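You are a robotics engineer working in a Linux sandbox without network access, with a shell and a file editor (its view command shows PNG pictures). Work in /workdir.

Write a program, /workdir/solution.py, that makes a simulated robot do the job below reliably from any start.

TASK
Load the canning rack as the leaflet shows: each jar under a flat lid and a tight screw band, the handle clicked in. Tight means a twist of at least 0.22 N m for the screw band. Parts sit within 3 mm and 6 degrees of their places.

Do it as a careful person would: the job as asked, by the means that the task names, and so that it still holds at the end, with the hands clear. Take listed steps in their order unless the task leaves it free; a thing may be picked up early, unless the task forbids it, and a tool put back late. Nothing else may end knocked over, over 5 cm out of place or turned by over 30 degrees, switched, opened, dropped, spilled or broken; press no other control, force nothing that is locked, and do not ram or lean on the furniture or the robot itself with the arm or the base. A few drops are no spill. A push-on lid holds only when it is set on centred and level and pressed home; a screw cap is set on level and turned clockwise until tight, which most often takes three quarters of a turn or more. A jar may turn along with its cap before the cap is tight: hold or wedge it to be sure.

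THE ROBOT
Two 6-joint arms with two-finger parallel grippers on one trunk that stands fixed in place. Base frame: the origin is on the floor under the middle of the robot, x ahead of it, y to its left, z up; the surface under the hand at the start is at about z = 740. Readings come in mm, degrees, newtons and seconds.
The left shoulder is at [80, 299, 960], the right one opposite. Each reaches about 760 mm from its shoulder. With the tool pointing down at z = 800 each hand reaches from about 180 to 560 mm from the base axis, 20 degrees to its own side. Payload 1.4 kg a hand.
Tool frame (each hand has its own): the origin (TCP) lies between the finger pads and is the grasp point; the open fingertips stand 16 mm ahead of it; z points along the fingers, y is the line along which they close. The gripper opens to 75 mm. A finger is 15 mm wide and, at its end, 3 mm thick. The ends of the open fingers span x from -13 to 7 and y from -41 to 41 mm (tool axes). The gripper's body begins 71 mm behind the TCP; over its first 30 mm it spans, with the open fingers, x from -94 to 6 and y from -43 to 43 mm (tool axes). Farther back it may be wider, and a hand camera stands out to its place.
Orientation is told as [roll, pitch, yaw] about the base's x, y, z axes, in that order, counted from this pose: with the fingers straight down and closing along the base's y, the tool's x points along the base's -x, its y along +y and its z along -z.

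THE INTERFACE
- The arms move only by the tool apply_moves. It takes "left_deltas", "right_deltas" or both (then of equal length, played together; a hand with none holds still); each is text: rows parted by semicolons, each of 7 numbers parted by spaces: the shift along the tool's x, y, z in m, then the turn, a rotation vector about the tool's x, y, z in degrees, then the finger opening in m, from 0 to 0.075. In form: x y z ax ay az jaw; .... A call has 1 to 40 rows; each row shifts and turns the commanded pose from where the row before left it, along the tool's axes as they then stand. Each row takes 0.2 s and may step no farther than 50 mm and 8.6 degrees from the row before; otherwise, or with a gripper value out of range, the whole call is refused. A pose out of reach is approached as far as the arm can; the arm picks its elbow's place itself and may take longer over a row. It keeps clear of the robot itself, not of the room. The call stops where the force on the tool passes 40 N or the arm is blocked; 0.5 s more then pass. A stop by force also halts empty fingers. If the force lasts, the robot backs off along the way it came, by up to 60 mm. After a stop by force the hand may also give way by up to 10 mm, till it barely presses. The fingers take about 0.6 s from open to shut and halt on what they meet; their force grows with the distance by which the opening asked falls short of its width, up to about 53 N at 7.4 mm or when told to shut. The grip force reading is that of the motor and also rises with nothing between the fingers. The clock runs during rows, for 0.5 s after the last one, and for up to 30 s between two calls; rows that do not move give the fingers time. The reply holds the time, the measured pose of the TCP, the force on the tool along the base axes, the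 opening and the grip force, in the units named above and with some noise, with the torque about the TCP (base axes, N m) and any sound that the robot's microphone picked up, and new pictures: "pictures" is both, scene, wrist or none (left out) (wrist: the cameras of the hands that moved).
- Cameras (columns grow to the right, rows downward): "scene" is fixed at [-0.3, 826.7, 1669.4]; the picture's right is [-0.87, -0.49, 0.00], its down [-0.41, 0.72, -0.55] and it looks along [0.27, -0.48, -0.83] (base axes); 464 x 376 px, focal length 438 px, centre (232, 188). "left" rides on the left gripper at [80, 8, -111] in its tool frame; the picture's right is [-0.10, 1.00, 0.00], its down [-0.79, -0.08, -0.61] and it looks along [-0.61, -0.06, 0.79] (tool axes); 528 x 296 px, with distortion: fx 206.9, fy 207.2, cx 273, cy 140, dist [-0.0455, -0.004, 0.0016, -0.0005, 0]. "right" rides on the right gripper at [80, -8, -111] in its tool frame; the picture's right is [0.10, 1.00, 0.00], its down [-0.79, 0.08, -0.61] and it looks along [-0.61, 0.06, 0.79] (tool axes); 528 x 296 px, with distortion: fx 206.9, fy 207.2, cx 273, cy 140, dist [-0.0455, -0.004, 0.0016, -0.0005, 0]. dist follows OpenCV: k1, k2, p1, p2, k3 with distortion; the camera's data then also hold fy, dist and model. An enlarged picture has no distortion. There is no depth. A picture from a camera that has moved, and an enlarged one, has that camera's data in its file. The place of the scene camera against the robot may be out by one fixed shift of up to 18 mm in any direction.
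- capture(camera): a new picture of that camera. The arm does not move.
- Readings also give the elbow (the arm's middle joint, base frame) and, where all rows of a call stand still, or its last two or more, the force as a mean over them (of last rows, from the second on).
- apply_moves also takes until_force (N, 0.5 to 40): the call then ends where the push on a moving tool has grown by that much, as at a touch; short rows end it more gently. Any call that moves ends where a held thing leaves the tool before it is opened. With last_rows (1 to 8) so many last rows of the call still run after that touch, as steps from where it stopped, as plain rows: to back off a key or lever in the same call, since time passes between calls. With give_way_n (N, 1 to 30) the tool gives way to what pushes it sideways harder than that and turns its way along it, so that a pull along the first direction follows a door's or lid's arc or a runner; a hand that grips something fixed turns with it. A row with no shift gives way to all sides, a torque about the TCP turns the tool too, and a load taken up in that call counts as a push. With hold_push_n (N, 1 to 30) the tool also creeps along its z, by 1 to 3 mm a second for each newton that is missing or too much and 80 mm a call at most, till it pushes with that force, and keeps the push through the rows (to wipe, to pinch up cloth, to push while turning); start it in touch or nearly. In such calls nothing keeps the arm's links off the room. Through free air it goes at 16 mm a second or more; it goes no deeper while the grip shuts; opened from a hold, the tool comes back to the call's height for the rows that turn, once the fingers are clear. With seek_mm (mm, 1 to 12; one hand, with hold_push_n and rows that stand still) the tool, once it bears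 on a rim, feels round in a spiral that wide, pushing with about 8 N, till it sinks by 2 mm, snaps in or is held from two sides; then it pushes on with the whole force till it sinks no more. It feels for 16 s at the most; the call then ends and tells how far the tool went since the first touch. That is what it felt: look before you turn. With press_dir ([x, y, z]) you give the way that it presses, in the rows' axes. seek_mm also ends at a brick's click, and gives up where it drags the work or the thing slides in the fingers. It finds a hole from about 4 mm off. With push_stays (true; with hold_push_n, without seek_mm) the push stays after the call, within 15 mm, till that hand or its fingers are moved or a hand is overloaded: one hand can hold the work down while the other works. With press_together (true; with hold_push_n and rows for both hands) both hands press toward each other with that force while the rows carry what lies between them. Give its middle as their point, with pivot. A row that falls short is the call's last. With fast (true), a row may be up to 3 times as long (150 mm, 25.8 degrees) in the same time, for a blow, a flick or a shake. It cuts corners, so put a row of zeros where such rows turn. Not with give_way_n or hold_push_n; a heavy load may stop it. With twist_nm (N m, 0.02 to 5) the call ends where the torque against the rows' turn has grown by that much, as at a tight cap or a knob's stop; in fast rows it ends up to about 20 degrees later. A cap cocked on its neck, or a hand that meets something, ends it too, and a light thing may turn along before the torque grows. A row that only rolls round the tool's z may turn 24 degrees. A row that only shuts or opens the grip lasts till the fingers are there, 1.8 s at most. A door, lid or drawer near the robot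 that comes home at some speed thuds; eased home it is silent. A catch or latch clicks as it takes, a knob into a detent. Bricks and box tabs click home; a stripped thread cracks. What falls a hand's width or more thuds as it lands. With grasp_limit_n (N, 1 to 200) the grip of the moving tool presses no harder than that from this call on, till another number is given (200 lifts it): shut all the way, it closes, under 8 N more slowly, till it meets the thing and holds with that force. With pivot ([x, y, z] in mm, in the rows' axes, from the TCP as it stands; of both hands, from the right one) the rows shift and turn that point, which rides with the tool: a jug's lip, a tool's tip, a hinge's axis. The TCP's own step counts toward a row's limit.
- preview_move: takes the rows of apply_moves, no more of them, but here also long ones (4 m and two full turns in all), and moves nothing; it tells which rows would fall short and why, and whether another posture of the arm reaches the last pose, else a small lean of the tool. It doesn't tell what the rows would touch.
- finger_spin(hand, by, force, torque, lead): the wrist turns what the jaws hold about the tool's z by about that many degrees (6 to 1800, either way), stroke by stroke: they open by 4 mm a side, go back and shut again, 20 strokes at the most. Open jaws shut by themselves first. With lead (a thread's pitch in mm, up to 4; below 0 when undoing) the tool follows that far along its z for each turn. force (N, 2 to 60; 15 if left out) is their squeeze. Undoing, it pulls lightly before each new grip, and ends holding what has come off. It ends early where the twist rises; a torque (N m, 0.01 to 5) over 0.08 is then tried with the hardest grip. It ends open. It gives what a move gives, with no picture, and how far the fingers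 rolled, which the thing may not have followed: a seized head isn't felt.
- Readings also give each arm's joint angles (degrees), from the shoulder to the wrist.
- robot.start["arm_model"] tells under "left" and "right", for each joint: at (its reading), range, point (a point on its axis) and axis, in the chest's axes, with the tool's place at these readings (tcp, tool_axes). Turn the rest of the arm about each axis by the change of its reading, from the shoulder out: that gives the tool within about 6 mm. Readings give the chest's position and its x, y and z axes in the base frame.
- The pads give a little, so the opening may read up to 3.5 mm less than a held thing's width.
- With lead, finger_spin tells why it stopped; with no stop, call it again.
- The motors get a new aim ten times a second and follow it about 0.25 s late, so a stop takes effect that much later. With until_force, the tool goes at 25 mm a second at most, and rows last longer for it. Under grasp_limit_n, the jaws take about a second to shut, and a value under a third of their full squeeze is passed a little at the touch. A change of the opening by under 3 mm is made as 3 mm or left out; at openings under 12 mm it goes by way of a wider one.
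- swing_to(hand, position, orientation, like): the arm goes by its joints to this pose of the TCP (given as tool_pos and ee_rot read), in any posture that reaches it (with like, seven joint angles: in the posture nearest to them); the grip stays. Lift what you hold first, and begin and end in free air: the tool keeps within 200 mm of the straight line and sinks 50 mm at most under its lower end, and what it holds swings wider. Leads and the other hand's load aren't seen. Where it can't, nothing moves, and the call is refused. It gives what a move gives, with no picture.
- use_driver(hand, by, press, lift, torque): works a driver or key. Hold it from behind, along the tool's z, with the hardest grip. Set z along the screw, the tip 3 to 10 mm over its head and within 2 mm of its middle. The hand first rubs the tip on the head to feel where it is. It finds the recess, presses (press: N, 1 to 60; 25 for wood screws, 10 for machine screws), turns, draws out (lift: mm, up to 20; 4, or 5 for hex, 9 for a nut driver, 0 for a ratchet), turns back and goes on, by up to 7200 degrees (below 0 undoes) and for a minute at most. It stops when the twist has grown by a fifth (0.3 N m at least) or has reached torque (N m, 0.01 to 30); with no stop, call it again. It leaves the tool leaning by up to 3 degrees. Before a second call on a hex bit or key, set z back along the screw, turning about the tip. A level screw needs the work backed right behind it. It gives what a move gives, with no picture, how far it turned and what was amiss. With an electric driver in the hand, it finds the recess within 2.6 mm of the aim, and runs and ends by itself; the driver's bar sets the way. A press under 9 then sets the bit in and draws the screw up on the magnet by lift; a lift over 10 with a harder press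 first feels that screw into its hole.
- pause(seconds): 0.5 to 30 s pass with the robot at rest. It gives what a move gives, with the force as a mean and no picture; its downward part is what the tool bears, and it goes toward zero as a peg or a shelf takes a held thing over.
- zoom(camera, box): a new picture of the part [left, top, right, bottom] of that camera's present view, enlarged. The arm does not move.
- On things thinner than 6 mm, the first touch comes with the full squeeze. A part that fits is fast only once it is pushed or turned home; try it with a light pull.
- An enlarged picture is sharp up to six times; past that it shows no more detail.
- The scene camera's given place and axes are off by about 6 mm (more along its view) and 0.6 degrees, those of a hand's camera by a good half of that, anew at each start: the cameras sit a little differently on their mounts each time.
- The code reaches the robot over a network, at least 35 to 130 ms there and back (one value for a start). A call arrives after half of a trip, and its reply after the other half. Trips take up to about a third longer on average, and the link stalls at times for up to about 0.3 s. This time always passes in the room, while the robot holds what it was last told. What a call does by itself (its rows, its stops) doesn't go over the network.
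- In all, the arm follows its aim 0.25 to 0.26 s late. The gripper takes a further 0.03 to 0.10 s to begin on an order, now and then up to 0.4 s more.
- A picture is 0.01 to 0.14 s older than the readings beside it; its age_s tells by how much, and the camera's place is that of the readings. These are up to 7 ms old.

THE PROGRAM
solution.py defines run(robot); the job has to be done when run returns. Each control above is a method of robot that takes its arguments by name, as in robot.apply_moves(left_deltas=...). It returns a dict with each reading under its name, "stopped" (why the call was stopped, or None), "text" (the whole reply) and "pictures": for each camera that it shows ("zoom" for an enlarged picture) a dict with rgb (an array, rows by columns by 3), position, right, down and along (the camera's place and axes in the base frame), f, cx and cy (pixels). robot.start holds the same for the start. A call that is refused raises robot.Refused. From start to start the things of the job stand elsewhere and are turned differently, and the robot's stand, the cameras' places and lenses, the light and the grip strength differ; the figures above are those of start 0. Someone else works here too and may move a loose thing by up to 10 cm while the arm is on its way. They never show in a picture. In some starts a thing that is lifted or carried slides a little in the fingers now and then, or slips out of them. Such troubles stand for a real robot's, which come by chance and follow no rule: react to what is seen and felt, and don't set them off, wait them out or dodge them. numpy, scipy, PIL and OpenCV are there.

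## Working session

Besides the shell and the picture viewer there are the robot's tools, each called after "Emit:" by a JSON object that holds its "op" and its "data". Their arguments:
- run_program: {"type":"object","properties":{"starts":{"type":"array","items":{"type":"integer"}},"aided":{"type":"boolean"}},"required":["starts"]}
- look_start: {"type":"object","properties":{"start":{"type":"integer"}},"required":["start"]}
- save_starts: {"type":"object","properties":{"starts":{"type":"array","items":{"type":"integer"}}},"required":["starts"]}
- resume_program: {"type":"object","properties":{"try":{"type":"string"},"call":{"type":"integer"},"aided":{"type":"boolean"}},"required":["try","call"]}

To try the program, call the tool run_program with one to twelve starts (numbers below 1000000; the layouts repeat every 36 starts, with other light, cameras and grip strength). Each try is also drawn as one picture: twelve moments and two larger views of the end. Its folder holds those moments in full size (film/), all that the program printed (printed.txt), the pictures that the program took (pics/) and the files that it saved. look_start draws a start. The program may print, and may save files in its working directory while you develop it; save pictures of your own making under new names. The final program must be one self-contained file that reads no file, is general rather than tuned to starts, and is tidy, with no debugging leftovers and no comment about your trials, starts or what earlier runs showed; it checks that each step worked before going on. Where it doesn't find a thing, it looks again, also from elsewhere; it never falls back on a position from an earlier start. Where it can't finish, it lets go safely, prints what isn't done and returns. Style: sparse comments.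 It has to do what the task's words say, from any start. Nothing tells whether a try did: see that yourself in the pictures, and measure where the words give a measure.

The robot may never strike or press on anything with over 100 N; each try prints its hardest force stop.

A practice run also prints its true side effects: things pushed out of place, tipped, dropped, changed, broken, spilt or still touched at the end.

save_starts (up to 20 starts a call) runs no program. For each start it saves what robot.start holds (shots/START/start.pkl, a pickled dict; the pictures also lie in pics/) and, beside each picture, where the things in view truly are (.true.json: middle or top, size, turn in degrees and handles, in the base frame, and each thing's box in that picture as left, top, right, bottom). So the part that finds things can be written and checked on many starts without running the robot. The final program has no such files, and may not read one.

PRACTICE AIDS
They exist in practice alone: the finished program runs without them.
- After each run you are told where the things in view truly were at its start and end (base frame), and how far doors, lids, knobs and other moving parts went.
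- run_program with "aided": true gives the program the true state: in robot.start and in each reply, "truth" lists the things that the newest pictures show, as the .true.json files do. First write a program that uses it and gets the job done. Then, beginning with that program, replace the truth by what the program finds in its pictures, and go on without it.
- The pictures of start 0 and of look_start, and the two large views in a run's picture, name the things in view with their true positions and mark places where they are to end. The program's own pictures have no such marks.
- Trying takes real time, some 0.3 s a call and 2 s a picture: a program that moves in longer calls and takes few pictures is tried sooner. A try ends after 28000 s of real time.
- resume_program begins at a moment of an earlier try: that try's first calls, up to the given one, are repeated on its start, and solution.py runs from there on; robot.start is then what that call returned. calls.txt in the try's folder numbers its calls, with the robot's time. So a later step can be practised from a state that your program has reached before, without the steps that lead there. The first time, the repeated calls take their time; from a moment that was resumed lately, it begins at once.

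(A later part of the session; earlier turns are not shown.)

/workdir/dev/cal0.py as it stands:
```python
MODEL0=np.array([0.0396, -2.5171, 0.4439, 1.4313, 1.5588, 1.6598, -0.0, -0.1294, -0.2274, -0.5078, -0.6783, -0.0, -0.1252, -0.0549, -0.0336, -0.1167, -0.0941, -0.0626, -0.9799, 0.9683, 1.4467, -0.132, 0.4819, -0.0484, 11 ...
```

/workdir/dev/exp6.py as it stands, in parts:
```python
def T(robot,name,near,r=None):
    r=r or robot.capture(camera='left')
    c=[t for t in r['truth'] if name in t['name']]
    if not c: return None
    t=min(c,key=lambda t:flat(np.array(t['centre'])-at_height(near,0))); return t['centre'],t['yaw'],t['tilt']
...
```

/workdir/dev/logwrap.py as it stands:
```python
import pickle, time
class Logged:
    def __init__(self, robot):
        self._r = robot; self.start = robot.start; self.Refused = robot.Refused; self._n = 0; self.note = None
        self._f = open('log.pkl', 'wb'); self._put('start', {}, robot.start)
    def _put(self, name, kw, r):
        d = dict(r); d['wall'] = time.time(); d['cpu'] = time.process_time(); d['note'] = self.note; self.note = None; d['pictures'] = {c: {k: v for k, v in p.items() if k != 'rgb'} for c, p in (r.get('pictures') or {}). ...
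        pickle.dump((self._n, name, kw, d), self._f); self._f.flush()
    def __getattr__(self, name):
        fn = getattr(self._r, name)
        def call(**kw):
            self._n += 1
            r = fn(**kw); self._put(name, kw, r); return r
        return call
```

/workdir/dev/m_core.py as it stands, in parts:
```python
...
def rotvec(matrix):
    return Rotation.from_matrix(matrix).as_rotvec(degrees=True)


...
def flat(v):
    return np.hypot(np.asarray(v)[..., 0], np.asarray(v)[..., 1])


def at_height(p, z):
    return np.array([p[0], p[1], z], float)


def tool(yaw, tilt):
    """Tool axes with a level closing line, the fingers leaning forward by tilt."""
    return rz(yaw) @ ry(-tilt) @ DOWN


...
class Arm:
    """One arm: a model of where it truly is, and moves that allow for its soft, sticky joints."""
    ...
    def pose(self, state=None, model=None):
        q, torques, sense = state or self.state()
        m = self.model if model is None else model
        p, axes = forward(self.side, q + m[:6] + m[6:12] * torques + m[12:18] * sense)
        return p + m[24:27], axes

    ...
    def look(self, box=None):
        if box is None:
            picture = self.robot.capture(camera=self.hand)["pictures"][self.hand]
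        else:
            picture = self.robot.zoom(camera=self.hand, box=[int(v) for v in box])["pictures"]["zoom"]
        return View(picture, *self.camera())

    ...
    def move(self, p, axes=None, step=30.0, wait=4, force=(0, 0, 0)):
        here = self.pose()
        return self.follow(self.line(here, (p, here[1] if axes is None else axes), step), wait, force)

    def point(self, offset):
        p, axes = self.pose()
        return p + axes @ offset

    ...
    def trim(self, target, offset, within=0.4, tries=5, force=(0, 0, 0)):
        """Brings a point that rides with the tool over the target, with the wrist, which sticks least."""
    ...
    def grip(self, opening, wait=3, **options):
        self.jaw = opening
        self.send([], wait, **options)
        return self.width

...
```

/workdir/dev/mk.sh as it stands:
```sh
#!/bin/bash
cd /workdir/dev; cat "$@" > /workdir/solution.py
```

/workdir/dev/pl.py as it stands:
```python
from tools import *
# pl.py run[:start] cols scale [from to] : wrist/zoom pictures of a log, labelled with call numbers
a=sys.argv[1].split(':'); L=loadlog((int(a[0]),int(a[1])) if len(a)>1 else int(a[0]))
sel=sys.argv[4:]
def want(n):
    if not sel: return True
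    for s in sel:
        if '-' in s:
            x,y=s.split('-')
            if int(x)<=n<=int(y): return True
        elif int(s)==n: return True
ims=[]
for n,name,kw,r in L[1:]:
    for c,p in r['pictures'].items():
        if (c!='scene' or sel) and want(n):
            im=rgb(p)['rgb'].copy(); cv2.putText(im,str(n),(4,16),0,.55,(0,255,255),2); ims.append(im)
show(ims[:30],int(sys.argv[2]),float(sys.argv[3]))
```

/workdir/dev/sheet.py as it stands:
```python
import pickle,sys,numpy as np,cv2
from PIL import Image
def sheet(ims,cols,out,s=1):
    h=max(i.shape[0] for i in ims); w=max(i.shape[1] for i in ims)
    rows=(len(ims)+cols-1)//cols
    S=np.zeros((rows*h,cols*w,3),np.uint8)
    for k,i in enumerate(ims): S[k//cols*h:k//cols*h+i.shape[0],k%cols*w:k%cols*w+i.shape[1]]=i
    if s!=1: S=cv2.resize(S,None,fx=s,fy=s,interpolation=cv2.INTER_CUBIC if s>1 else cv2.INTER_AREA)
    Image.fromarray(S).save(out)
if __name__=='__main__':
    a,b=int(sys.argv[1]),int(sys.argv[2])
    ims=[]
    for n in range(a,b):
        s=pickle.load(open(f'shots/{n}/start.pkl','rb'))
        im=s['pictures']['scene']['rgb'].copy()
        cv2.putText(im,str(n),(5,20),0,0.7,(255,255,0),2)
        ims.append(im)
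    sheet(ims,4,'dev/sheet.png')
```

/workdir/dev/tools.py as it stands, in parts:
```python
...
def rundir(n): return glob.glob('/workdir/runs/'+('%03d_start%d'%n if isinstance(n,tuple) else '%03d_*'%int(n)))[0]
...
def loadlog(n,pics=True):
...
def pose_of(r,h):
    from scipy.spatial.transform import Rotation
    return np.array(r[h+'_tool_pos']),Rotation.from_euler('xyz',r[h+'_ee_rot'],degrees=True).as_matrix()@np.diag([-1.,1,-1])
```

View /workdir/start0/pics/000_scene.png

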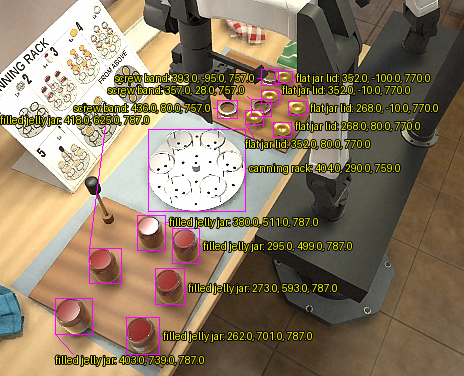

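```bash
cd /workdir/dev; python pl.py 9 3 1.0; ls /workdir/runs /workdir/runs/009*/ /workdir/shots/0 /workdir/shots/0/pics; cat /workdir/runs/009*/printed.txt | cut -c1-260
```

```text
/workdir/runs:
002_start1
003_start1
004_start0
005_start13
005_start17
005_start3
006_start0
007_start0
008_start0
009_start0

/workdir/runs/009_start0/:
S.pkl
calls.txt
film
film.png
log.pkl
pics
printed.txt
solution.py

/workdir/shots/0:
pics
start.pkl

/workdir/shots/0/pics:
000_left.json
000_left.png
000_left.true.json
000_right.json
000_right.png
000_right.true.json
000_scene.json
000_scene.png
000_scene.true.json
jar [378.6 512.9 824. ]
w 55.2
a [ 0.1 -2.  40.6]
b [ 0.7  0.8 40.8]
c [ 0.2 -0.7 19.5]
d [ 0.1 -0.2  2.3] [-0.63, 0.01, 7.32] {}
e [ 1.3 -0.3  4. ]
jar ([399.0, 375.0, 784.0], 54.0, 0) [400.4 374.9 816.5] 24
([352.0, 80.0, 770.0], 180.0, 0)
w 47.4 13.7
g [0.2 0.2 7.3]
h [ 0.3 -0.   5.9] {}
lid ([405.0, 377.0, 822.0], -138.0, 3) 50
([436.0, 80.0, 757.0], -180.0, 0)
j [-0.4 -0.1  1.5]
w 53.7 27.0
k [-0.3  0.  15.5]
call 63
l [ 0.7  0.4 11.2] [-2.71, 0.03, 14.09] {}
(0, 70) [ 2.8  2.5 10.8] lag [-0.9  3.  -0.9] [-2.78, 0.66, 16.02] [0.0, -0.05, 0.1] 53.4 ([403.0, 376.0, 784.0], 57.0, 0) ([404.0, 383.0, 831.0], -82.0, 6) {}
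(0, 40) [ 5.3  5.  10.3] lag [-1.4  3.8 -1.6] [-3.26, 0.99, 16.9] [-0.08, -0.05, 0.09] 53.4 ([403.0, 376.0, 784.0], 56.0, 0) ([408.0, 384.0, 831.0], -112.0, 6) {}
(0, 10) [ 8.1  6.  10.4] lag [-1.6  4.4 -1.8] [-2.87, 0.6, 16.62] [-0.14, 0.03, 0.16] 53.4 ([403.0, 376.0, 784.0], 55.0, 0) ([412.0, 383.0, 831.0], -142.0, 4) {}
(0, -20) [12.1  5.4 10.5] lag [-1.9  6.2 -1.6] [-1.45, -0.15, 16.65] [-0.07, 0.04, 0.13] 53.4 ([403.0, 376.0, 784.0], 55.0, 0) ([415.0, 380.0, 832.0], -172.0, 2) {}
(0, -50) [14.6  3.2 10.5] lag [-1.7  6.5 -1.6] [-0.37, -0.09, 16.99] [-0.09, 0.12, 0.09] 53.4 ([403.0, 376.0, 784.0], 54.0, 0) ([416.0, 376.0, 832.0], 158.0, 1) {}
(0, -80) [14.4  2.  10.4] lag [-0.5  6.2 -1.3] [-0.18, -1.03, 16.17] [-0.08, 0.14, 0.14] 53.1 ([402.0, 376.0, 784.0], 52.0, 0) ([413.0, 374.0, 831.0], 128.0, 5) {}
(1, 70) [3.3 1.7 6.7] lag [-0.9  3.  -0.5] [-1.6, 0.0, 11.64] [0.03, -0.03, 0.02] 6.9 ([402.0, 376.0, 784.0], 47.0, 0) ([425.0, 376.0, 842.0], 161.0, 40) {}
(1, 40) [4.  2.7 6.1] lag [-0.9  3.2 -1.1] [-2.04, 0.1, 12.33] [0.01, 0.01, 0.03] 6.9 ([402.0, 376.0, 784.0], 27.0, 0) ([421.0, 366.0, 842.0], 130.0, 40) {}
(1, 10) [4.6 6.2 5.8] lag [-2.1  3.3 -1.2] [-2.29, 0.92, 12.88] [-0.03, -0.03, 0.02] 6.9 ([402.0, 376.0, 784.0], 19.0, 0) ([413.0, 363.0, 841.0], 99.0, 38) {}
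(1, -20) [9.4 8.5 5.7] lag [-3.1  5.2 -1.4] [-0.9, 1.08, 13.42] [-0.02, 0.04, 0.02] 6.9 ([402.0, 376.0, 784.0], 9.0, 0) ([405.0, 363.0, 840.0], 70.0, 37) {}
(1, -50) [11.7  5.7  5.7] lag [-2.4  5.6 -1.3] [-0.29, 0.16, 13.64] [-0.05, 0.1, 0.09] 6.9 ([402.0, 377.0, 784.0], -15.0, 0) ([397.0, 364.0, 840.0], 40.0, 36) {}
(1, -80) [13.1  2.4  5.7] lag [-1.6  5.5 -1.1] [1.07, -0.59, 14.05] [0.02, 0.12, 0.09] 6.9 ([400.0, 377.0, 784.0], -38.0, 0) ([390.0, 369.0, 840.0], 11.0, 37) {}
(2, 70) [-1.5 -0.5 -4.6] lag [-0.5  1.2 -0.6] [-0.42, 0.09, 6.15] [-0.02, 0.09, 0.03] 0.0 ([400.0, 377.0, 784.0], -38.0, 0) ([335.0, 370.0, 773.0], -162.0, 126) {}
(2, 40) [-1.6 -0.8 -4.6] lag [-0.6  1.6 -0.8] [-0.86, 0.07, 6.8] [0.0, 0.03, 0.03] 0.0 ([400.0, 377.0, 784.0], -38.0, 0) ([335.0, 370.0, 773.0], -162.0, 126) {}
(2, 10) [-1.4 -1.3 -4.6] lag [-0.3  1.1 -0.6] [-2.34, -0.71, 7.27] [0.02, 0.05, 0.04] 0.0 ([400.0, 377.0, 784.0], -38.0, 0) ([335.0, 370.0, 773.0], -162.0, 126) {}
(2, -20) [-0.7 -1.9 -4.4] lag [-0.7  2.7 -0.9] [-0.64, -0.71, 10.49] [0.01, 0.02, 0.03] 0.0 ([400.0, 377.0, 784.0], -38.0, 0) ([335.0, 370.0, 773.0], -162.0, 126) {}
(2, -50) [-1.1 -2.1 -4.6] lag [-0.8  2.6 -1. ] [0.43, -0.31, 10.33] [-0.01, 0.0, 0.02] 0.0 ([400.0, 377.0, 784.0], -38.0, 0) ([335.0, 370.0, 773.0], -162.0, 126) {}
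(2, -80) [-1.6 -1.7 -4.8] lag [-0.9  2.3 -0.8] [-0.21, -0.63, 10.41] [-0.02, 0.02, 0.03] 0.0 ([400.0, 377.0, 784.0], -38.0, 0) ([335.0, 370.0, 773.0], -162.0, 126) {}
```

View /workdir/dev/sheet.png

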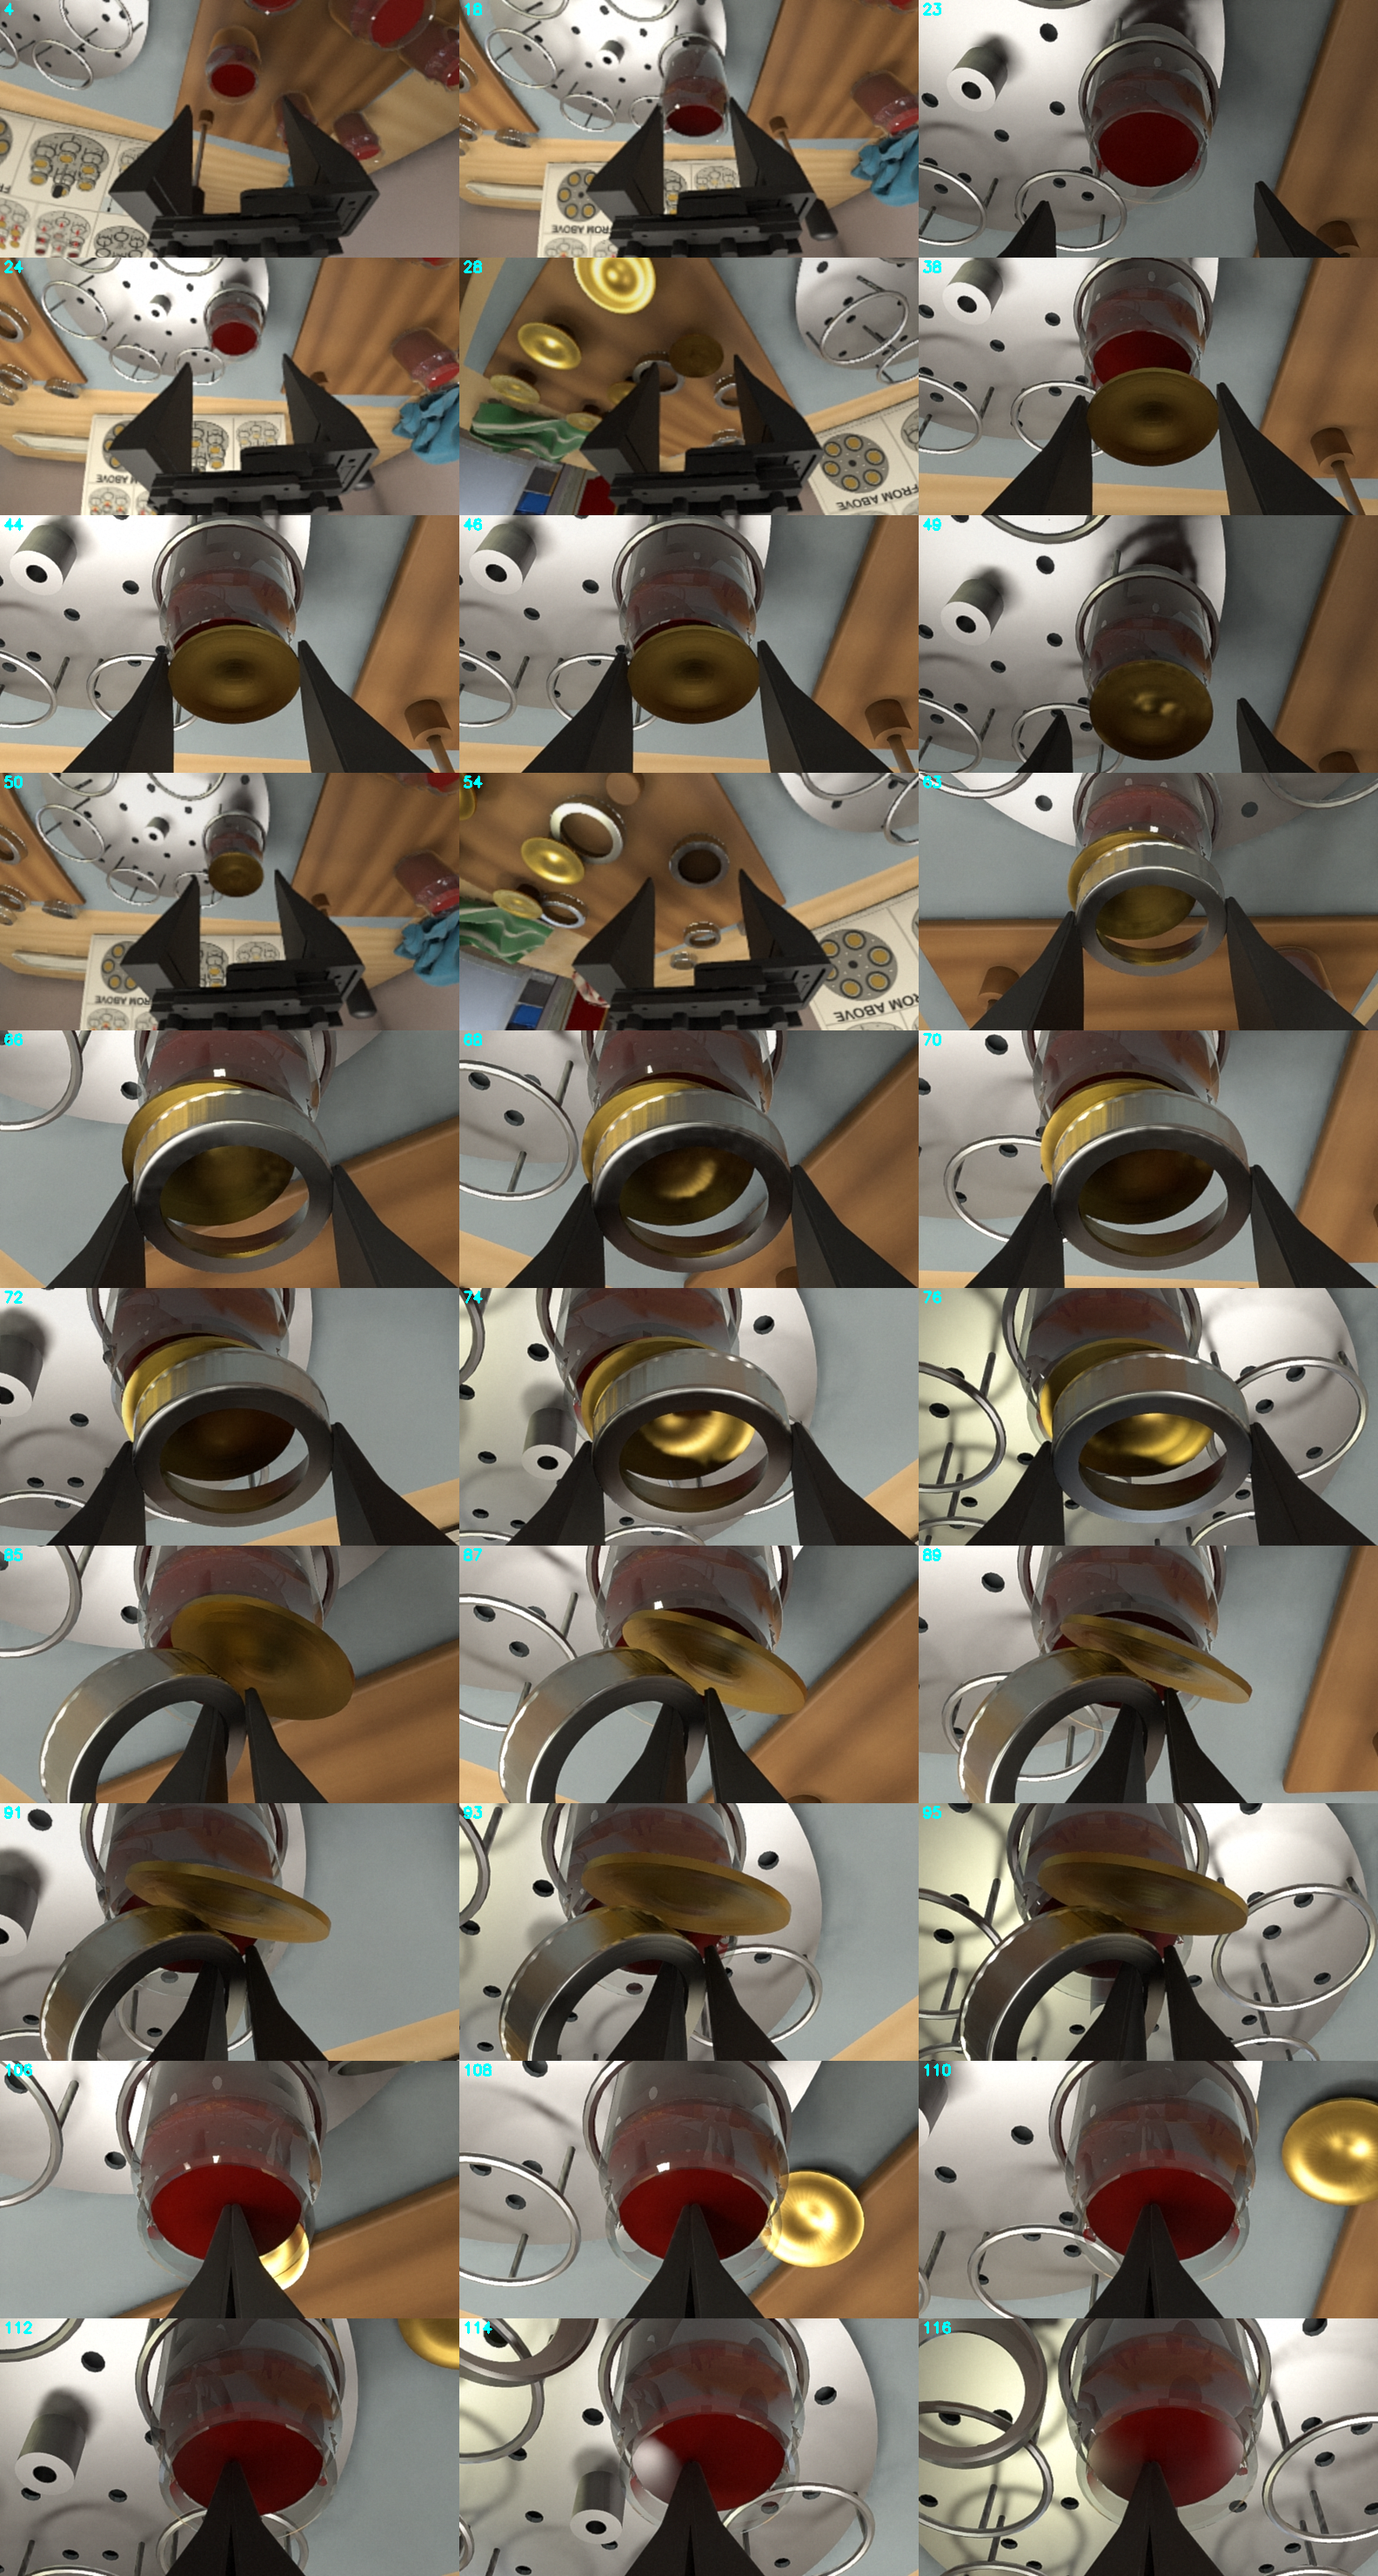

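```bash
cd /workdir/dev; cat > cmdat.py <<'EOF'
from tools import *
from scipy.spatial.transform import Rotation
def cmd_at(run,n,hand,start=None):
    L=loadlog(run,False); p,A=start or pose_of(L[0][3],hand)
    for k,name,kw,r in L[1:]:
        if k>n: break
        if name=='apply_moves' and hand+'_deltas' in kw:
            for row in kw[hand+'_deltas'].split(';'):
                v=np.array(row.split(),float); p=p+A@v[:3]*1000; A=A@Rotation.from_rotvec(v[3:6],degrees=True).as_matrix()
    return p,A
if __name__=='__main__':
    p,A=cmd_at(int(sys.argv[1]),int(sys.argv[2]),'left'); print(f"CMD=(np.array({p.tolist()}),np.array({A.tolist()}))")
EOF
python cmdat.py 9 24 > cmd.py; cat cmd.py; sed -n 20,28p /workdir/runs/009*/calls.txt | cut -c1-200
cat > exp7.py <<'EOF'
def TT(r,name,near):
    c=[t for t in r['truth'] if name in t['name']]
    if not c: return None
    t=min(c,key=lambda t:flat(np.array(t['centre'])-at_height(near,0))); return np.array(t['centre']+[t['yaw'],t['tilt']])
def run(robot):
    robot=Logged(robot); np.set_printoptions(precision=1,suppress=True,linewidth=160)
    L=Arm(robot,'left'); L.model=MODEL0; rack=RACK0; L.command=CMD; Z=np.zeros(3)
    off=np.r_[rack[:2]-[404,290],0]; ring=np.array([399,375,821.])+off; G=np.array([1,0,12.])
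    def rep(tag,part,h):
        r=robot.zoom(camera='left',box=[180,40,360,170]); d=rotvec(L.command[1]@L.read[1].T); j,t=TT(r,'jar',ring),None
        t=TT(r,part,ring)
        print(tag,robot._n,L.point(h)-ring,'lag',d,L.reply.get('left_mean force'),L.reply['left_torque'],L.width,'jar',j,part,t,[s for s in L.reply['text'].split('\n') if 'sound' in s or 'hear' in s])
        return j,t
    def servo(part,h):
        for k in range(4):
            j,t=rep('servo',part,h); e=(j-t)[:3]; e[2]=0
            if flat(e)<0.6: break
            L.trim(L.point(h)+0.8*e,h)
        return L.point(h),t
    lid=np.array([355,75.5,770.])+off; ax=tool(-30,10)
    L.move(ring+[0,0,60],ax,wait=0); L.move(at_height(lid,875),ax,wait=0); L.jaw=62; L.move(lid+[0,0,15]-ax@G,ax,step=15); L.look([160,30,380,180])
    L.move(lid-ax@G,ax,step=5); L.trim(lid,G); L.look([160,50,380,180])
    print('w',L.grip(0,grasp_limit_n=10),L.reply['left_gripper_force']); h=L.pose()[1].T@(lid-L.pose()[0]); L.look([160,50,380,180])
    L.move(at_height(lid,850),ax,step=15,wait=0); ax=tool(12,10)
    L.move(ring+[0,0,25]-ax@h,ax); L.move(ring+[0,0,10]-ax@h,ax,step=5); p,t=servo('lid',h)
    L.move(p+[0,0,821-t[2]-1]-ax@h,ax,step=2); rep('down','lid',h)
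    L.grip(60); rep('open','lid',h)
    L.move(p+[0,0,821-t[2]-6]-ax@h,ax,step=2); rep('deeper','lid',h); print('neck',L.grip(0,grasp_limit_n=10)); rep('neck','lid',h); L.grip(62)
    L.move(ring+[0,0,30],ax,step=10); rep('up','lid',h)
    band=np.array([439,75.5,757.])+off; ax=tool(-30,10); L.jaw=70
    L.move(ring+[0,0,60],ax,wait=0); L.move(at_height(band,875),ax,wait=0); L.move(band+[0,0,25]-ax@G,ax,step=15); L.look([160,30,380,180])
    L.move(band+[0,0,0]-ax@G,ax,step=5); L.trim(band,G); L.look([160,50,380,180])
    print('w',L.grip(0,grasp_limit_n=30),L.reply['left_gripper_force']); h=L.pose()[1].T@(band-L.pose()[0]); L.look([160,50,380,180])
    L.move(at_height(band,860),ax,step=15,wait=0); ax=tool(100,10)
    L.move(ring+[0,0,35]-ax@h,ax); L.move(ring+[0,0,16]-ax@h,ax,step=5); p,t=servo('band',h)
    pickle.dump((L.command,h,p,t,robot._n),open('S.pkl','wb'))
    ring=p+[0,0,821-t[2]]
    L.move(ring+[0,0,3]-ax@h,ax,step=3); rep('l1','band',h)
    L.move(ring+[0,0,-5]-ax@h,ax,step=3); rep('l2','band',h)
    for s in range(3):
        for yaw in range(70,-90,-30):
            ax=tool(yaw,10); L.move(at_height(ring,L.point(h)[2])-ax@h,ax,force=np.array([0,0,-6.])); rep((s,yaw),'band',h)
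            if abs(rotvec(L.command[1]@L.read[1].T)[2])>6: return
        z=L.point(h)[2]-ring[2]; L.move(ring+[0,0,z]-ax@h,ax,wait=1); L.grip(66); rep('open','band',h); ax=tool(100,10); L.move(ring+[0,0,z]-ax@h,ax); L.trim(ring,h); L.grip(0,grasp_limit_n=40)
EOF
./mk.sh m_core.py logwrap.py cal0.py cmd.py exp7.py
```

```text
CMD=(np.array([405.43999424982314, 383.15300220391754, 871.2032443232582]),np.array([[-0.9587501882861053, -0.17769256197209146, 0.2218635388727767], [-0.17548916179716492, 0.9840311656116439, 0.029769433933447678], [-0.2236104437477959, -0.010393196081272498, -0.9746231840676328]]))
20 36.0 s apply_moves
21 38.7 s apply_moves
22 40.9 s apply_moves
23 41.0 s zoom
24 41.1 s capture
25 43.4 s apply_moves
26 47.5 s apply_moves
27 50.1 s apply_moves
28 50.2 s capture
```

Emit:
{"op": "resume_program", "data": {"try": "009_start0", "call": 24, "aided": true}}

```text
start 0: the program ran to its end; ended at 219 s after 111 calls; force stops 0; side effects: rack band is still touched; picture: runs/010_start0/film.png
truly, at the start (base frame, mm): canning rack middle [404.0, 290.0, 759.0], turned -88.0 degrees; filled jelly jar middle [262.0, 701.0, 787.0], turned 49.0 degrees; flat jar lid middle [268.0, 80.0, 770.0], turned 180.0 degrees; filled jelly jar middle [273.0, 593.0, 787.0], turned -125.0 degrees; flat jar lid middle [268.0, -10.0, 770.0], turned 180.0 degrees; filled jelly jar middle [295.0, 499.0, 787.0], turned -10.0 degrees; flat jar lid middle [268.0, -100.0, 770.0], turned 180.0 degrees; filled jelly jar middle [403.0, 739.0, 787.0], turned 65.0 degrees; flat jar lid middle [352.0, 80.0, 770.0], turned 180.0 degrees; filled jelly jar middle [418.0, 625.0, 787.0], turned -91.0 degrees; flat jar lid middle [352.0, -10.0,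 770.0], turned 180.0 degrees; filled jelly jar middle [380.0, 511.0, 787.0], turned 75.0 degrees; flat jar lid middle [352.0, -100.0, 770.0], turned 180.0 degrees; screw band middle [436.0, 80.0, 757.0], turned -180.0 degrees; screw band middle [357.0, 28.0, 757.0], turned 122.0 degrees; screw band middle [393.0, -95.0, 757.0], turned -131.0 degrees
truly, at the end (base frame, mm): canning rack middle [404.0, 290.0, 759.0], turned -88.0 degrees; filled jelly jar middle [262.0, 701.0, 787.0], turned 49.0 degrees; flat jar lid middle [268.0, 80.0, 770.0], turned 180.0 degrees; filled jelly jar middle [273.0, 593.0, 787.0], turned -125.0 degrees; flat jar lid middle [268.0, -10.0, 770.0], turned 180.0 degrees; filled jelly jar middle [295.0, 499.0, 787.0], turned -10.0 degrees; flat jar lid middle [268.0, -100.0, 770.0], turned 180.0 degrees; filled jelly jar middle [403.0, 739.0, 787.0], turned 65.0 degrees; flat jar lid middle [399.0, 376.0, 821.0], turned -100.0 degrees; filled jelly jar middle [418.0, 625.0, 787.0], turned -91.0 degrees; flat jar lid middle [352.0, -10.0, 770.0], turned 180.0 degrees; filled jelly jar middle [399.0, 376.0, 784.0], turned -50.0 degrees; flat jar lid middle [352.0, -100.0, 770.0], turned 180.0 degrees; screw band middle [399.0, 376.0, 821.0], turned 132.0 degrees; screw band middle [364.0, 26.0, 757.0], turned 117.0 degrees; screw band middle [393.0, -95.0, 757.0], turned -131.0 degrees
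.03, -0.07, 0.06] 53.4 jar [400. 377. 784.  50.   0.] band [401. 386. 832. 128.   3.] []
open 66 [-0.3  2.1  9.2] lag [-0.8  0.4 -0.8] [-1.71, -0.12, -0.12] [0.02, 0.04, -0.01] 66.3 jar [400. 377. 784.  50.   0.] band [401. 383. 826. 129.  10.] []
(1, 70) 75 [0.3 0.5 3.3] lag [-0.2  2.1 -0.9] [-1.56, -0.94, 6.32] [0.07, -0.03, 0.03] 54.0 jar [400. 380. 822.  17.   3.] band [401. 382. 825. 103.  12.] []
(1, 40) 77 [0.5 0.  3.2] lag [-0.2  3.  -1.3] [-0.35, -0.67, 6.5] [-0.01, -0.01, 0.06] 54.0 jar [399. 377. 784.  15.   0.] band [404. 380. 825.  73.  11.] []
(1, 10) 79 [ 1.3 -1.9  3.3] lag [-0.   2.1 -0.9] [-0.42, -0.64, 4.37] [-0.04, 0.01, 0.05] 54.0 jar [400. 377. 784.  -7.   0.] band [405. 378. 825.  42.  10.] []
(1, -20) 81 [-1.  -4.   3.1] lag [-0.1  3.  -1. ] [1.91, 0.04, 5.35] [0.03, -0.06, 0.04] 54.0 jar [399. 375. 784. -34.   0.] band [402. 373. 825.  12.   8.] []
(1, -50) 83 [-0.8  0.3  3. ] lag [-1.2  2.4 -1.1] [-1.15, 0.21, 5.27] [-0.01, -0.09, 0.03] 54.0 jar [400. 377. 784. -41.   0.] band [402. 377. 825. -18.   8.] []
(1, -80) 85 [-2.9 -0.1  1.8] lag [-1.   2.5 -1.2] [1.48, 1.08, 4.51] [-0.07, 0.03, 0.03] 54.0 jar [399. 376. 784. -43.   0.] band [399. 375. 824. -47.   3.] []
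open 88 [-1.3  0.3  2.5] lag [ 0.5 -0.7 -0.9] [-0.83, -0.12, 0.02] [-0.04, -0.03, -0.02] 66.0 jar [399. 376. 821. -93.   0.] band [399. 376. 823. -48.   0.] []
(2, 70) 94 [-0.8 -0.9 -2.4] lag [ 0.   2.2 -1.3] [-0.39, -1.05, 5.81] [0.08, 0.11, 0.07] 53.7 jar [398. 376. 821. -98.   1.] band [398. 376. 823. -77.   1.] []
(2, 40) 96 [-0.8 -0.9 -3.2] lag [-0.1  1.5 -1.3] [-1.39, -1.03, 6.53] [0.11, 0.15, 0.04] 53.7 jar [398. 376. 821. -99.   1.] band [ 398.  376.  823. -107.    1.] []
(2, 10) 98 [-0.1 -1.9 -3.4] lag [-0.6  1.6 -1.2] [0.66, -0.62, 6.66] [0.13, 0.09, 0.06] 53.7 jar [399. 376. 784. -49.   1.] band [ 398.  376.  822. -137.    1.] []
(2, -20) 100 [ 0.3 -2.6 -3.8] lag [-1.   3.1 -1.1] [2.0, -0.68, 6.57] [0.13, 0.01, 0.06] 53.7 jar [399. 376. 784. -50.   0.] band [ 399.  376.  822. -168.    1.] []
(2, -50) 102 [-0.1 -3.5 -4.5] lag [-0.7  2.2 -1.2] [-1.05, -1.27, 5.14] [0.1, -0.06, 0.05] 53.7 jar [399. 376. 784. -50.   0.] band [399. 376. 821. 163.   1.] []
(2, -80) 104 [-1.5 -3.2 -4.9] lag [-0.5  2.9 -1.1] [1.4, -0.46, 7.21] [0.07, 0.02, 0.03] 53.7 jar [399. 376. 784. -50.   0.] band [399. 376. 821. 132.   0.] []
open 107 [-0.3 -1.3 -4.1] lag [ 0.6 -0.2 -0.5] [0.08, -0.56, 0.26] [-0.01, 0.0, 0.01] 65.7 jar [399. 376. 784. -50.   0.] band [399. 376. 821. 132.   0.] []
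```

```bash
cd /workdir/dev; cat /workdir/runs/010*/printed.txt | cut -c1-220 | head -32; python - <<'EOF'
from tools import *
L=loadlog(10); print(L[-3][3]['text'][:1500]); print([k for k in L[-3][3]])
EOF
python pl.py 10 4 0.7 1-70
```

```text
w 47.4 13.9
servo 17 [-3.9  0.3  8.9] lag [-0.9  1.1 -0.3] [0.26, 0.23, 0.86] [-0.01, 0.04, -0.02] 47.4 jar [ 396.  378.  832. -137.    1.] lid [ 396.  378.  832. -137.    1.] []
down 19 [-4.6 -0.4  5.9] lag [-0.2  1.2 -0.2] [0.34, 0.86, 12.28] [-0.28, 0.04, 0.0] 47.4 jar [ 395.  376.  830. -137.    2.] lid [ 395.  376.  830. -137.    2.] []
open 21 [-4.3 -1.   7.1] lag [-0.1  1.4 -0.1] [-0.18, 0.07, 0.84] [0.0, -0.02, 0.0] 60.3 jar [ 396.  380.  823. -138.    8.] lid [ 396.  380.  823. -138.    8.] []
deeper 23 [-6.4 -0.1 -8.3] lag [0.1 1.3 0.2] [0.12, 0.16, 0.9] [-0.05, 0.02, -0.01] 60.3 jar [ 396.  380.  823. -138.    8.] lid [ 396.  380.  823. -138.    8.] []
neck 49.8
neck 25 [-6.6 -0.8 -9.3] lag [0.3 1.2 0.4] [-0.48, -0.19, 3.22] [-0.11, -0.07, -0.01] 49.8 jar [ 397.  379.  822. -137.    6.] lid [ 397.  379.  822. -137.    6.] []
up 28 [ 3.1  1.2 17.6] lag [ 0.8 -1.3  0.2] [-0.13, 0.2, -1.3] [-0.01, -0.05, -0.05] 61.8 jar [400. 377. 784.  52.   0.] lid [ 396.  380.  822. -137.    6.] []
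w 53.7 25.9
servo 41 [-1.7  0.7 14.8] lag [0.1 1.2 0.7] [-0.02, -0.13, 0.84] [-0.01, -0.01, -0.01] 53.4 jar [400. 377. 784.  52.   0.] band [397. 376. 837. -51.   1.] []
servo 44 [ 0.6  1.3 15. ] lag [ 0.7 -0.4  0.1] [-0.22, -0.23, 0.43] [-0.02, 0.02, 0.01] 53.4 jar [400. 377. 784.  52.   0.] band [399. 377. 837. -51.   1.] []
servo 47 [ 1.2  1.6 15.1] lag [ 0.2  0.6 -0. ] [-0.31, -0.39, -0.26] [-0.01, -0.01, 0.0] 53.4 jar [400. 377. 784.  52.   0.] band [400. 377. 837. -51.   1.] []
l1 49 [-1.6  0.9 10.6] lag [0.  1.4 0.3] [0.14, -0.61, 7.78] [0.0, 0.19, 0.02] 53.4 jar [400. 377. 784.  52.   0.] band [398. 378. 832. -51.   0.] []
l2 51 [-1.1 -0.1  8.7] lag [0.2 1.6 0. ] [-0.58, 0.04, 15.62] [0.03, 0.31, 0.03] 53.4 jar [400. 377. 784.  51.   0.] band [398. 378. 832. -52.   1.] []
(0, 70) 53 [-4.5 -1.1  8.8] lag [ 0.3  0.8 -0.7] [-2.41, -0.92, 8.06] [0.07, 0.08, 0.06] 53.4 jar [400. 377. 784.  51.   0.] band [395. 377. 832. -82.   1.] []
(0, 40) 55 [-4.6  1.1  9.3] lag [-0.8  1.3 -1.1] [-0.47, -0.13, 8.29] [0.13, -0.02, 0.07] 53.4 jar [400. 377. 784.  51.   0.] band [ 396.  380.  832. -112.    1.] []
(0, 10) 57 [-3.9  3.7  9. ] lag [-1.6  1.3 -1.2] [-0.84, 0.04, 7.77] [0.17, 0.01, 0.05] 53.4 jar [400. 377. 784.  51.   0.] band [ 397.  384.  832. -142.    2.] []
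(0, -20) 59 [-0.5  7.1  9.2] lag [-2.8  2.8 -1.5] [-0.66, 0.61, 8.08] [0.08, -0.06, 0.06] 53.4 jar [400. 377. 784.  50.   0.] band [ 399.  387.  832. -172.    3.] []
(0, -50) 61 [-0.2  7.   9.1] lag [-3.   2.7 -1.1] [-0.19, 1.08, 7.23] [0.1, -0.1, 0.03] 53.4 jar [400. 377. 784.  50.   0.] band [400. 387. 832. 158.   3.] []
(0, -80) 63 [-0.3  6.4  9.2] lag [-2.6  2.6 -1.1] [-1.64, 0.58, 4.57] [0.03, -0.07, 0.06] 53.4 jar [400. 377. 784.  50.   0.] band [401. 386. 832. 128.   3.] []
open 66 [-0.3  2.1  9.2] lag [-0.8  0.4 -0.8] [-1.71, -0.12, -0.12] [0.02, 0.04, -0.01] 66.3 jar [400. 377. 784.  50.   0.] band [401. 383. 826. 129.  10.] []
(1, 70) 75 [0.3 0.5 3.3] lag [-0.2  2.1 -0.9] [-1.56, -0.94, 6.32] [0.07, -0.03, 0.03] 54.0 jar [400. 380. 822.  17.   3.] band [401. 382. 825. 103.  12.] []
(1, 40) 77 [0.5 0.  3.2] lag [-0.2  3.  -1.3] [-0.35, -0.67, 6.5] [-0.01, -0.01, 0.06] 54.0 jar [399. 377. 784.  15.   0.] band [404. 380. 825.  73.  11.] []
(1, 10) 79 [ 1.3 -1.9  3.3] lag [-0.   2.1 -0.9] [-0.42, -0.64, 4.37] [-0.04, 0.01, 0.05] 54.0 jar [400. 377. 784.  -7.   0.] band [405. 378. 825.  42.  10.] []
(1, -20) 81 [-1.  -4.   3.1] lag [-0.1  3.  -1. ] [1.91, 0.04, 5.35] [0.03, -0.06, 0.04] 54.0 jar [399. 375. 784. -34.   0.] band [402. 373. 825.  12.   8.] []
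(1, -50) 83 [-0.8  0.3  3. ] lag [-1.2  2.4 -1.1] [-1.15, 0.21, 5.27] [-0.01, -0.09, 0.03] 54.0 jar [400. 377. 784. -41.   0.] band [402. 377. 825. -18.   8.] []
(1, -80) 85 [-2.9 -0.1  1.8] lag [-1.   2.5 -1.2] [1.48, 1.08, 4.51] [-0.07, 0.03, 0.03] 54.0 jar [399. 376. 784. -43.   0.] band [399. 375. 824. -47.   3.] []
open 88 [-1.3  0.3  2.5] lag [ 0.5 -0.7 -0.9] [-0.83, -0.12, 0.02] [-0.04, -0.03, -0.02] 66.0 jar [399. 376. 821. -93.   0.] band [399. 376. 823. -48.   0.] []
(2, 70) 94 [-0.8 -0.9 -2.4] lag [ 0.   2.2 -1.3] [-0.39, -1.05, 5.81] [0.08, 0.11, 0.07] 53.7 jar [398. 376. 821. -98.   1.] band [398. 376. 823. -77.   1.] []
(2, 40) 96 [-0.8 -0.9 -3.2] lag [-0.1  1.5 -1.3] [-1.39, -1.03, 6.53] [0.11, 0.15, 0.04] 53.7 jar [398. 376. 821. -99.   1.] band [ 398.  376.  823. -107.    1.] []
(2, 10) 98 [-0.1 -1.9 -3.4] lag [-0.6  1.6 -1.2] [0.66, -0.62, 6.66] [0.13, 0.09, 0.06] 53.7 jar [399. 376. 784. -49.   1.] band [ 398.  376.  822. -137.    1.] []
(2, -20) 100 [ 0.3 -2.6 -3.8] lag [-1.   3.1 -1.1] [2.0, -0.68, 6.57] [0.13, 0.01, 0.06] 53.7 jar [399. 376. 784. -50.   0.] band [ 399.  376.  822. -168.    1.] []
clock: 215.6
left_tool_pos: [398.5, 380.3, 823.6]
left_ee_rot: [-1.1, -9.1, 98.5]
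left_force: [0.1, -0.7, 0.2]
left_mean force: [0.98, -0.05, -0.17]
left_torque: [-0.04, 0.02, -0.02]
left_grip_width: 65.7
left_gripper_force: 0.1
left_joint angles: [-16.2, 24.2, 0.0, 111.1, 42.3, 98.9, 82.0]
left_elbow: [183.0, 335.9, 1200.9]
right_tool_pos: [249.8, -383.4, 1004.5]
right_ee_rot: [-0.3, -0.2, -20.0]
right_force: [0.2, -0.1, 0.1]
right_mean force: [0.09, 0.35, -0.01]
right_torque: [0.0, 0.0, -0.03]
right_grip_width: 75.0
right_gripper_force: 0.1
right_joint angles: [-22.9, -4.6, 0.0, 103.3, 81.0, 90.3, -2.9]
right_elbow: [58.9, -300.1, 1223.0]
left joints allow a turn about the tool's z of: [210.0, -30.0]
chest position: [-0.0, -0.0, 960.1]
chest axes: [[1.0, 0.0, 0.0], [0.0, 1.0, 0.0], [0.0, 0.0, 1.0]]
['stopped', 'text', 'clock', 'left_tool_pos', 'left_ee_rot', 'left_force', 'left_mean force', 'left_torque', 'left_grip_width', 'left_gripper_force', 'left_joint angles', 'left_elbow', 'right_tool_pos', 'right_ee_rot', 'right_force', 'right_mean force', 'right_torque', 'right_grip_width', 'right_gripper_force', 'right_joint angles', 'right_elbow', "left joints allow a turn about the tool's z of", 'chest position', 'chest axes', 'truth', 'pictures', 'wall', 'cpu', 'note']
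```

View /workdir/dev/sheet.png

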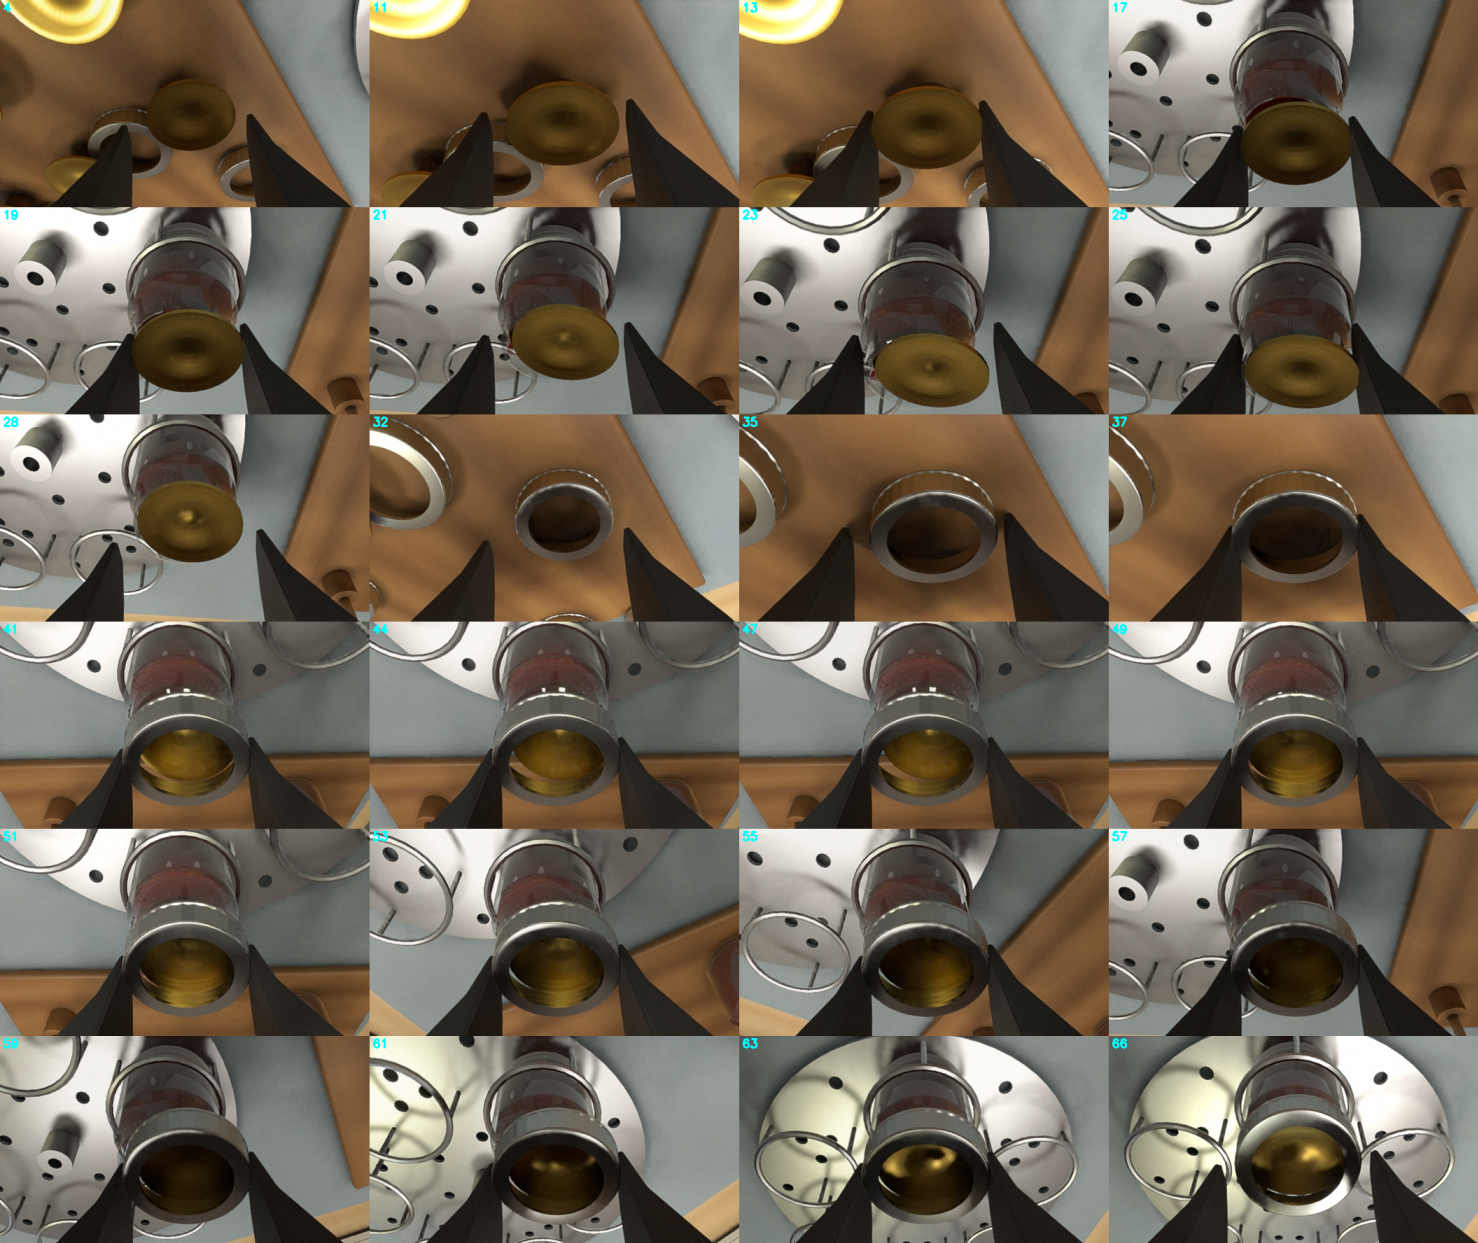

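```bash
cd /workdir/dev; tail -3 /workdir/runs/010*/calls.txt; wc -l /workdir/runs/010*/calls.txt; python - <<'EOF'
from cmdat import *
import pickle
c=cmd_at(9,24,'left'); p,A=cmd_at(10,107,'left',c)
S=pickle.load(open(rundir(10)+'/S.pkl','rb')); print(S[1:])
open('cmd.py','w').write(f"CMD=(np.array({p.tolist()}),np.array({A.tolist()}));H=np.array({S[1].tolist()})\n")
EOF
cat > exp8.py <<'EOF'
def TT(r,name,near):
    c=[t for t in r['truth'] if name in t['name']]
    if not c: return None
    t=min(c,key=lambda t:flat(np.array(t['centre'])-at_height(near,0))); return np.array(t['centre']+[t['yaw'],t['tilt']])
def run(robot):
    robot=Logged(robot); np.set_printoptions(precision=2,suppress=True,linewidth=160)
    L=Arm(robot,'left'); L.model=MODEL0; rack=RACK0; L.command=CMD; h=H; L.jaw=66
    ring=L.point(h)
    def rep(tag):
        r=robot.zoom(camera='left',box=[180,40,360,170]); d=rotvec(L.command[1]@L.read[1].T)
        print(tag,robot._n,(L.point(h)-ring).round(1),'lag',d.round(1),L.reply.get('left_mean force'),L.reply['left_torque'],L.width,L.reply['left_gripper_force'],'jar',TT(r,'jelly',ring),'band',TT(r,'band',ring),[s for s in L.reply if 'sound' in s or 'hear' in s])
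    for s,f in enumerate((6,6,14,22)):
        ax=tool(100,10); L.move(ring-ax@h,ax); L.trim(ring,h); L.grip(0,grasp_limit_n=200); rep('grip')
        for yaw in range(80,-90,-20):
            ax=tool(yaw,10); L.move(at_height(ring,L.point(h)[2])-ax@h,ax,force=np.array([0,0,-f])); rep((f,yaw))
            if abs(rotvec(L.command[1]@L.read[1].T)[2])>7: break
        ring[2]=L.point(h)[2]; L.move(L.pose()[0],wait=2); L.grip(66); rep('open')
EOF
./mk.sh m_core.py logwrap.py cal0.py cmd.py exp8.py
```

```text
133 215.6 s apply_moves
134 216.8 s apply_moves
135 218.5 s apply_moves
135 /workdir/runs/010_start0/calls.txt
(array([ 1.95, -0.7 , 12.01]), array([398.83, 378.48, 836.07]), array([400., 377., 837., -51.,   1.]), 47)
```

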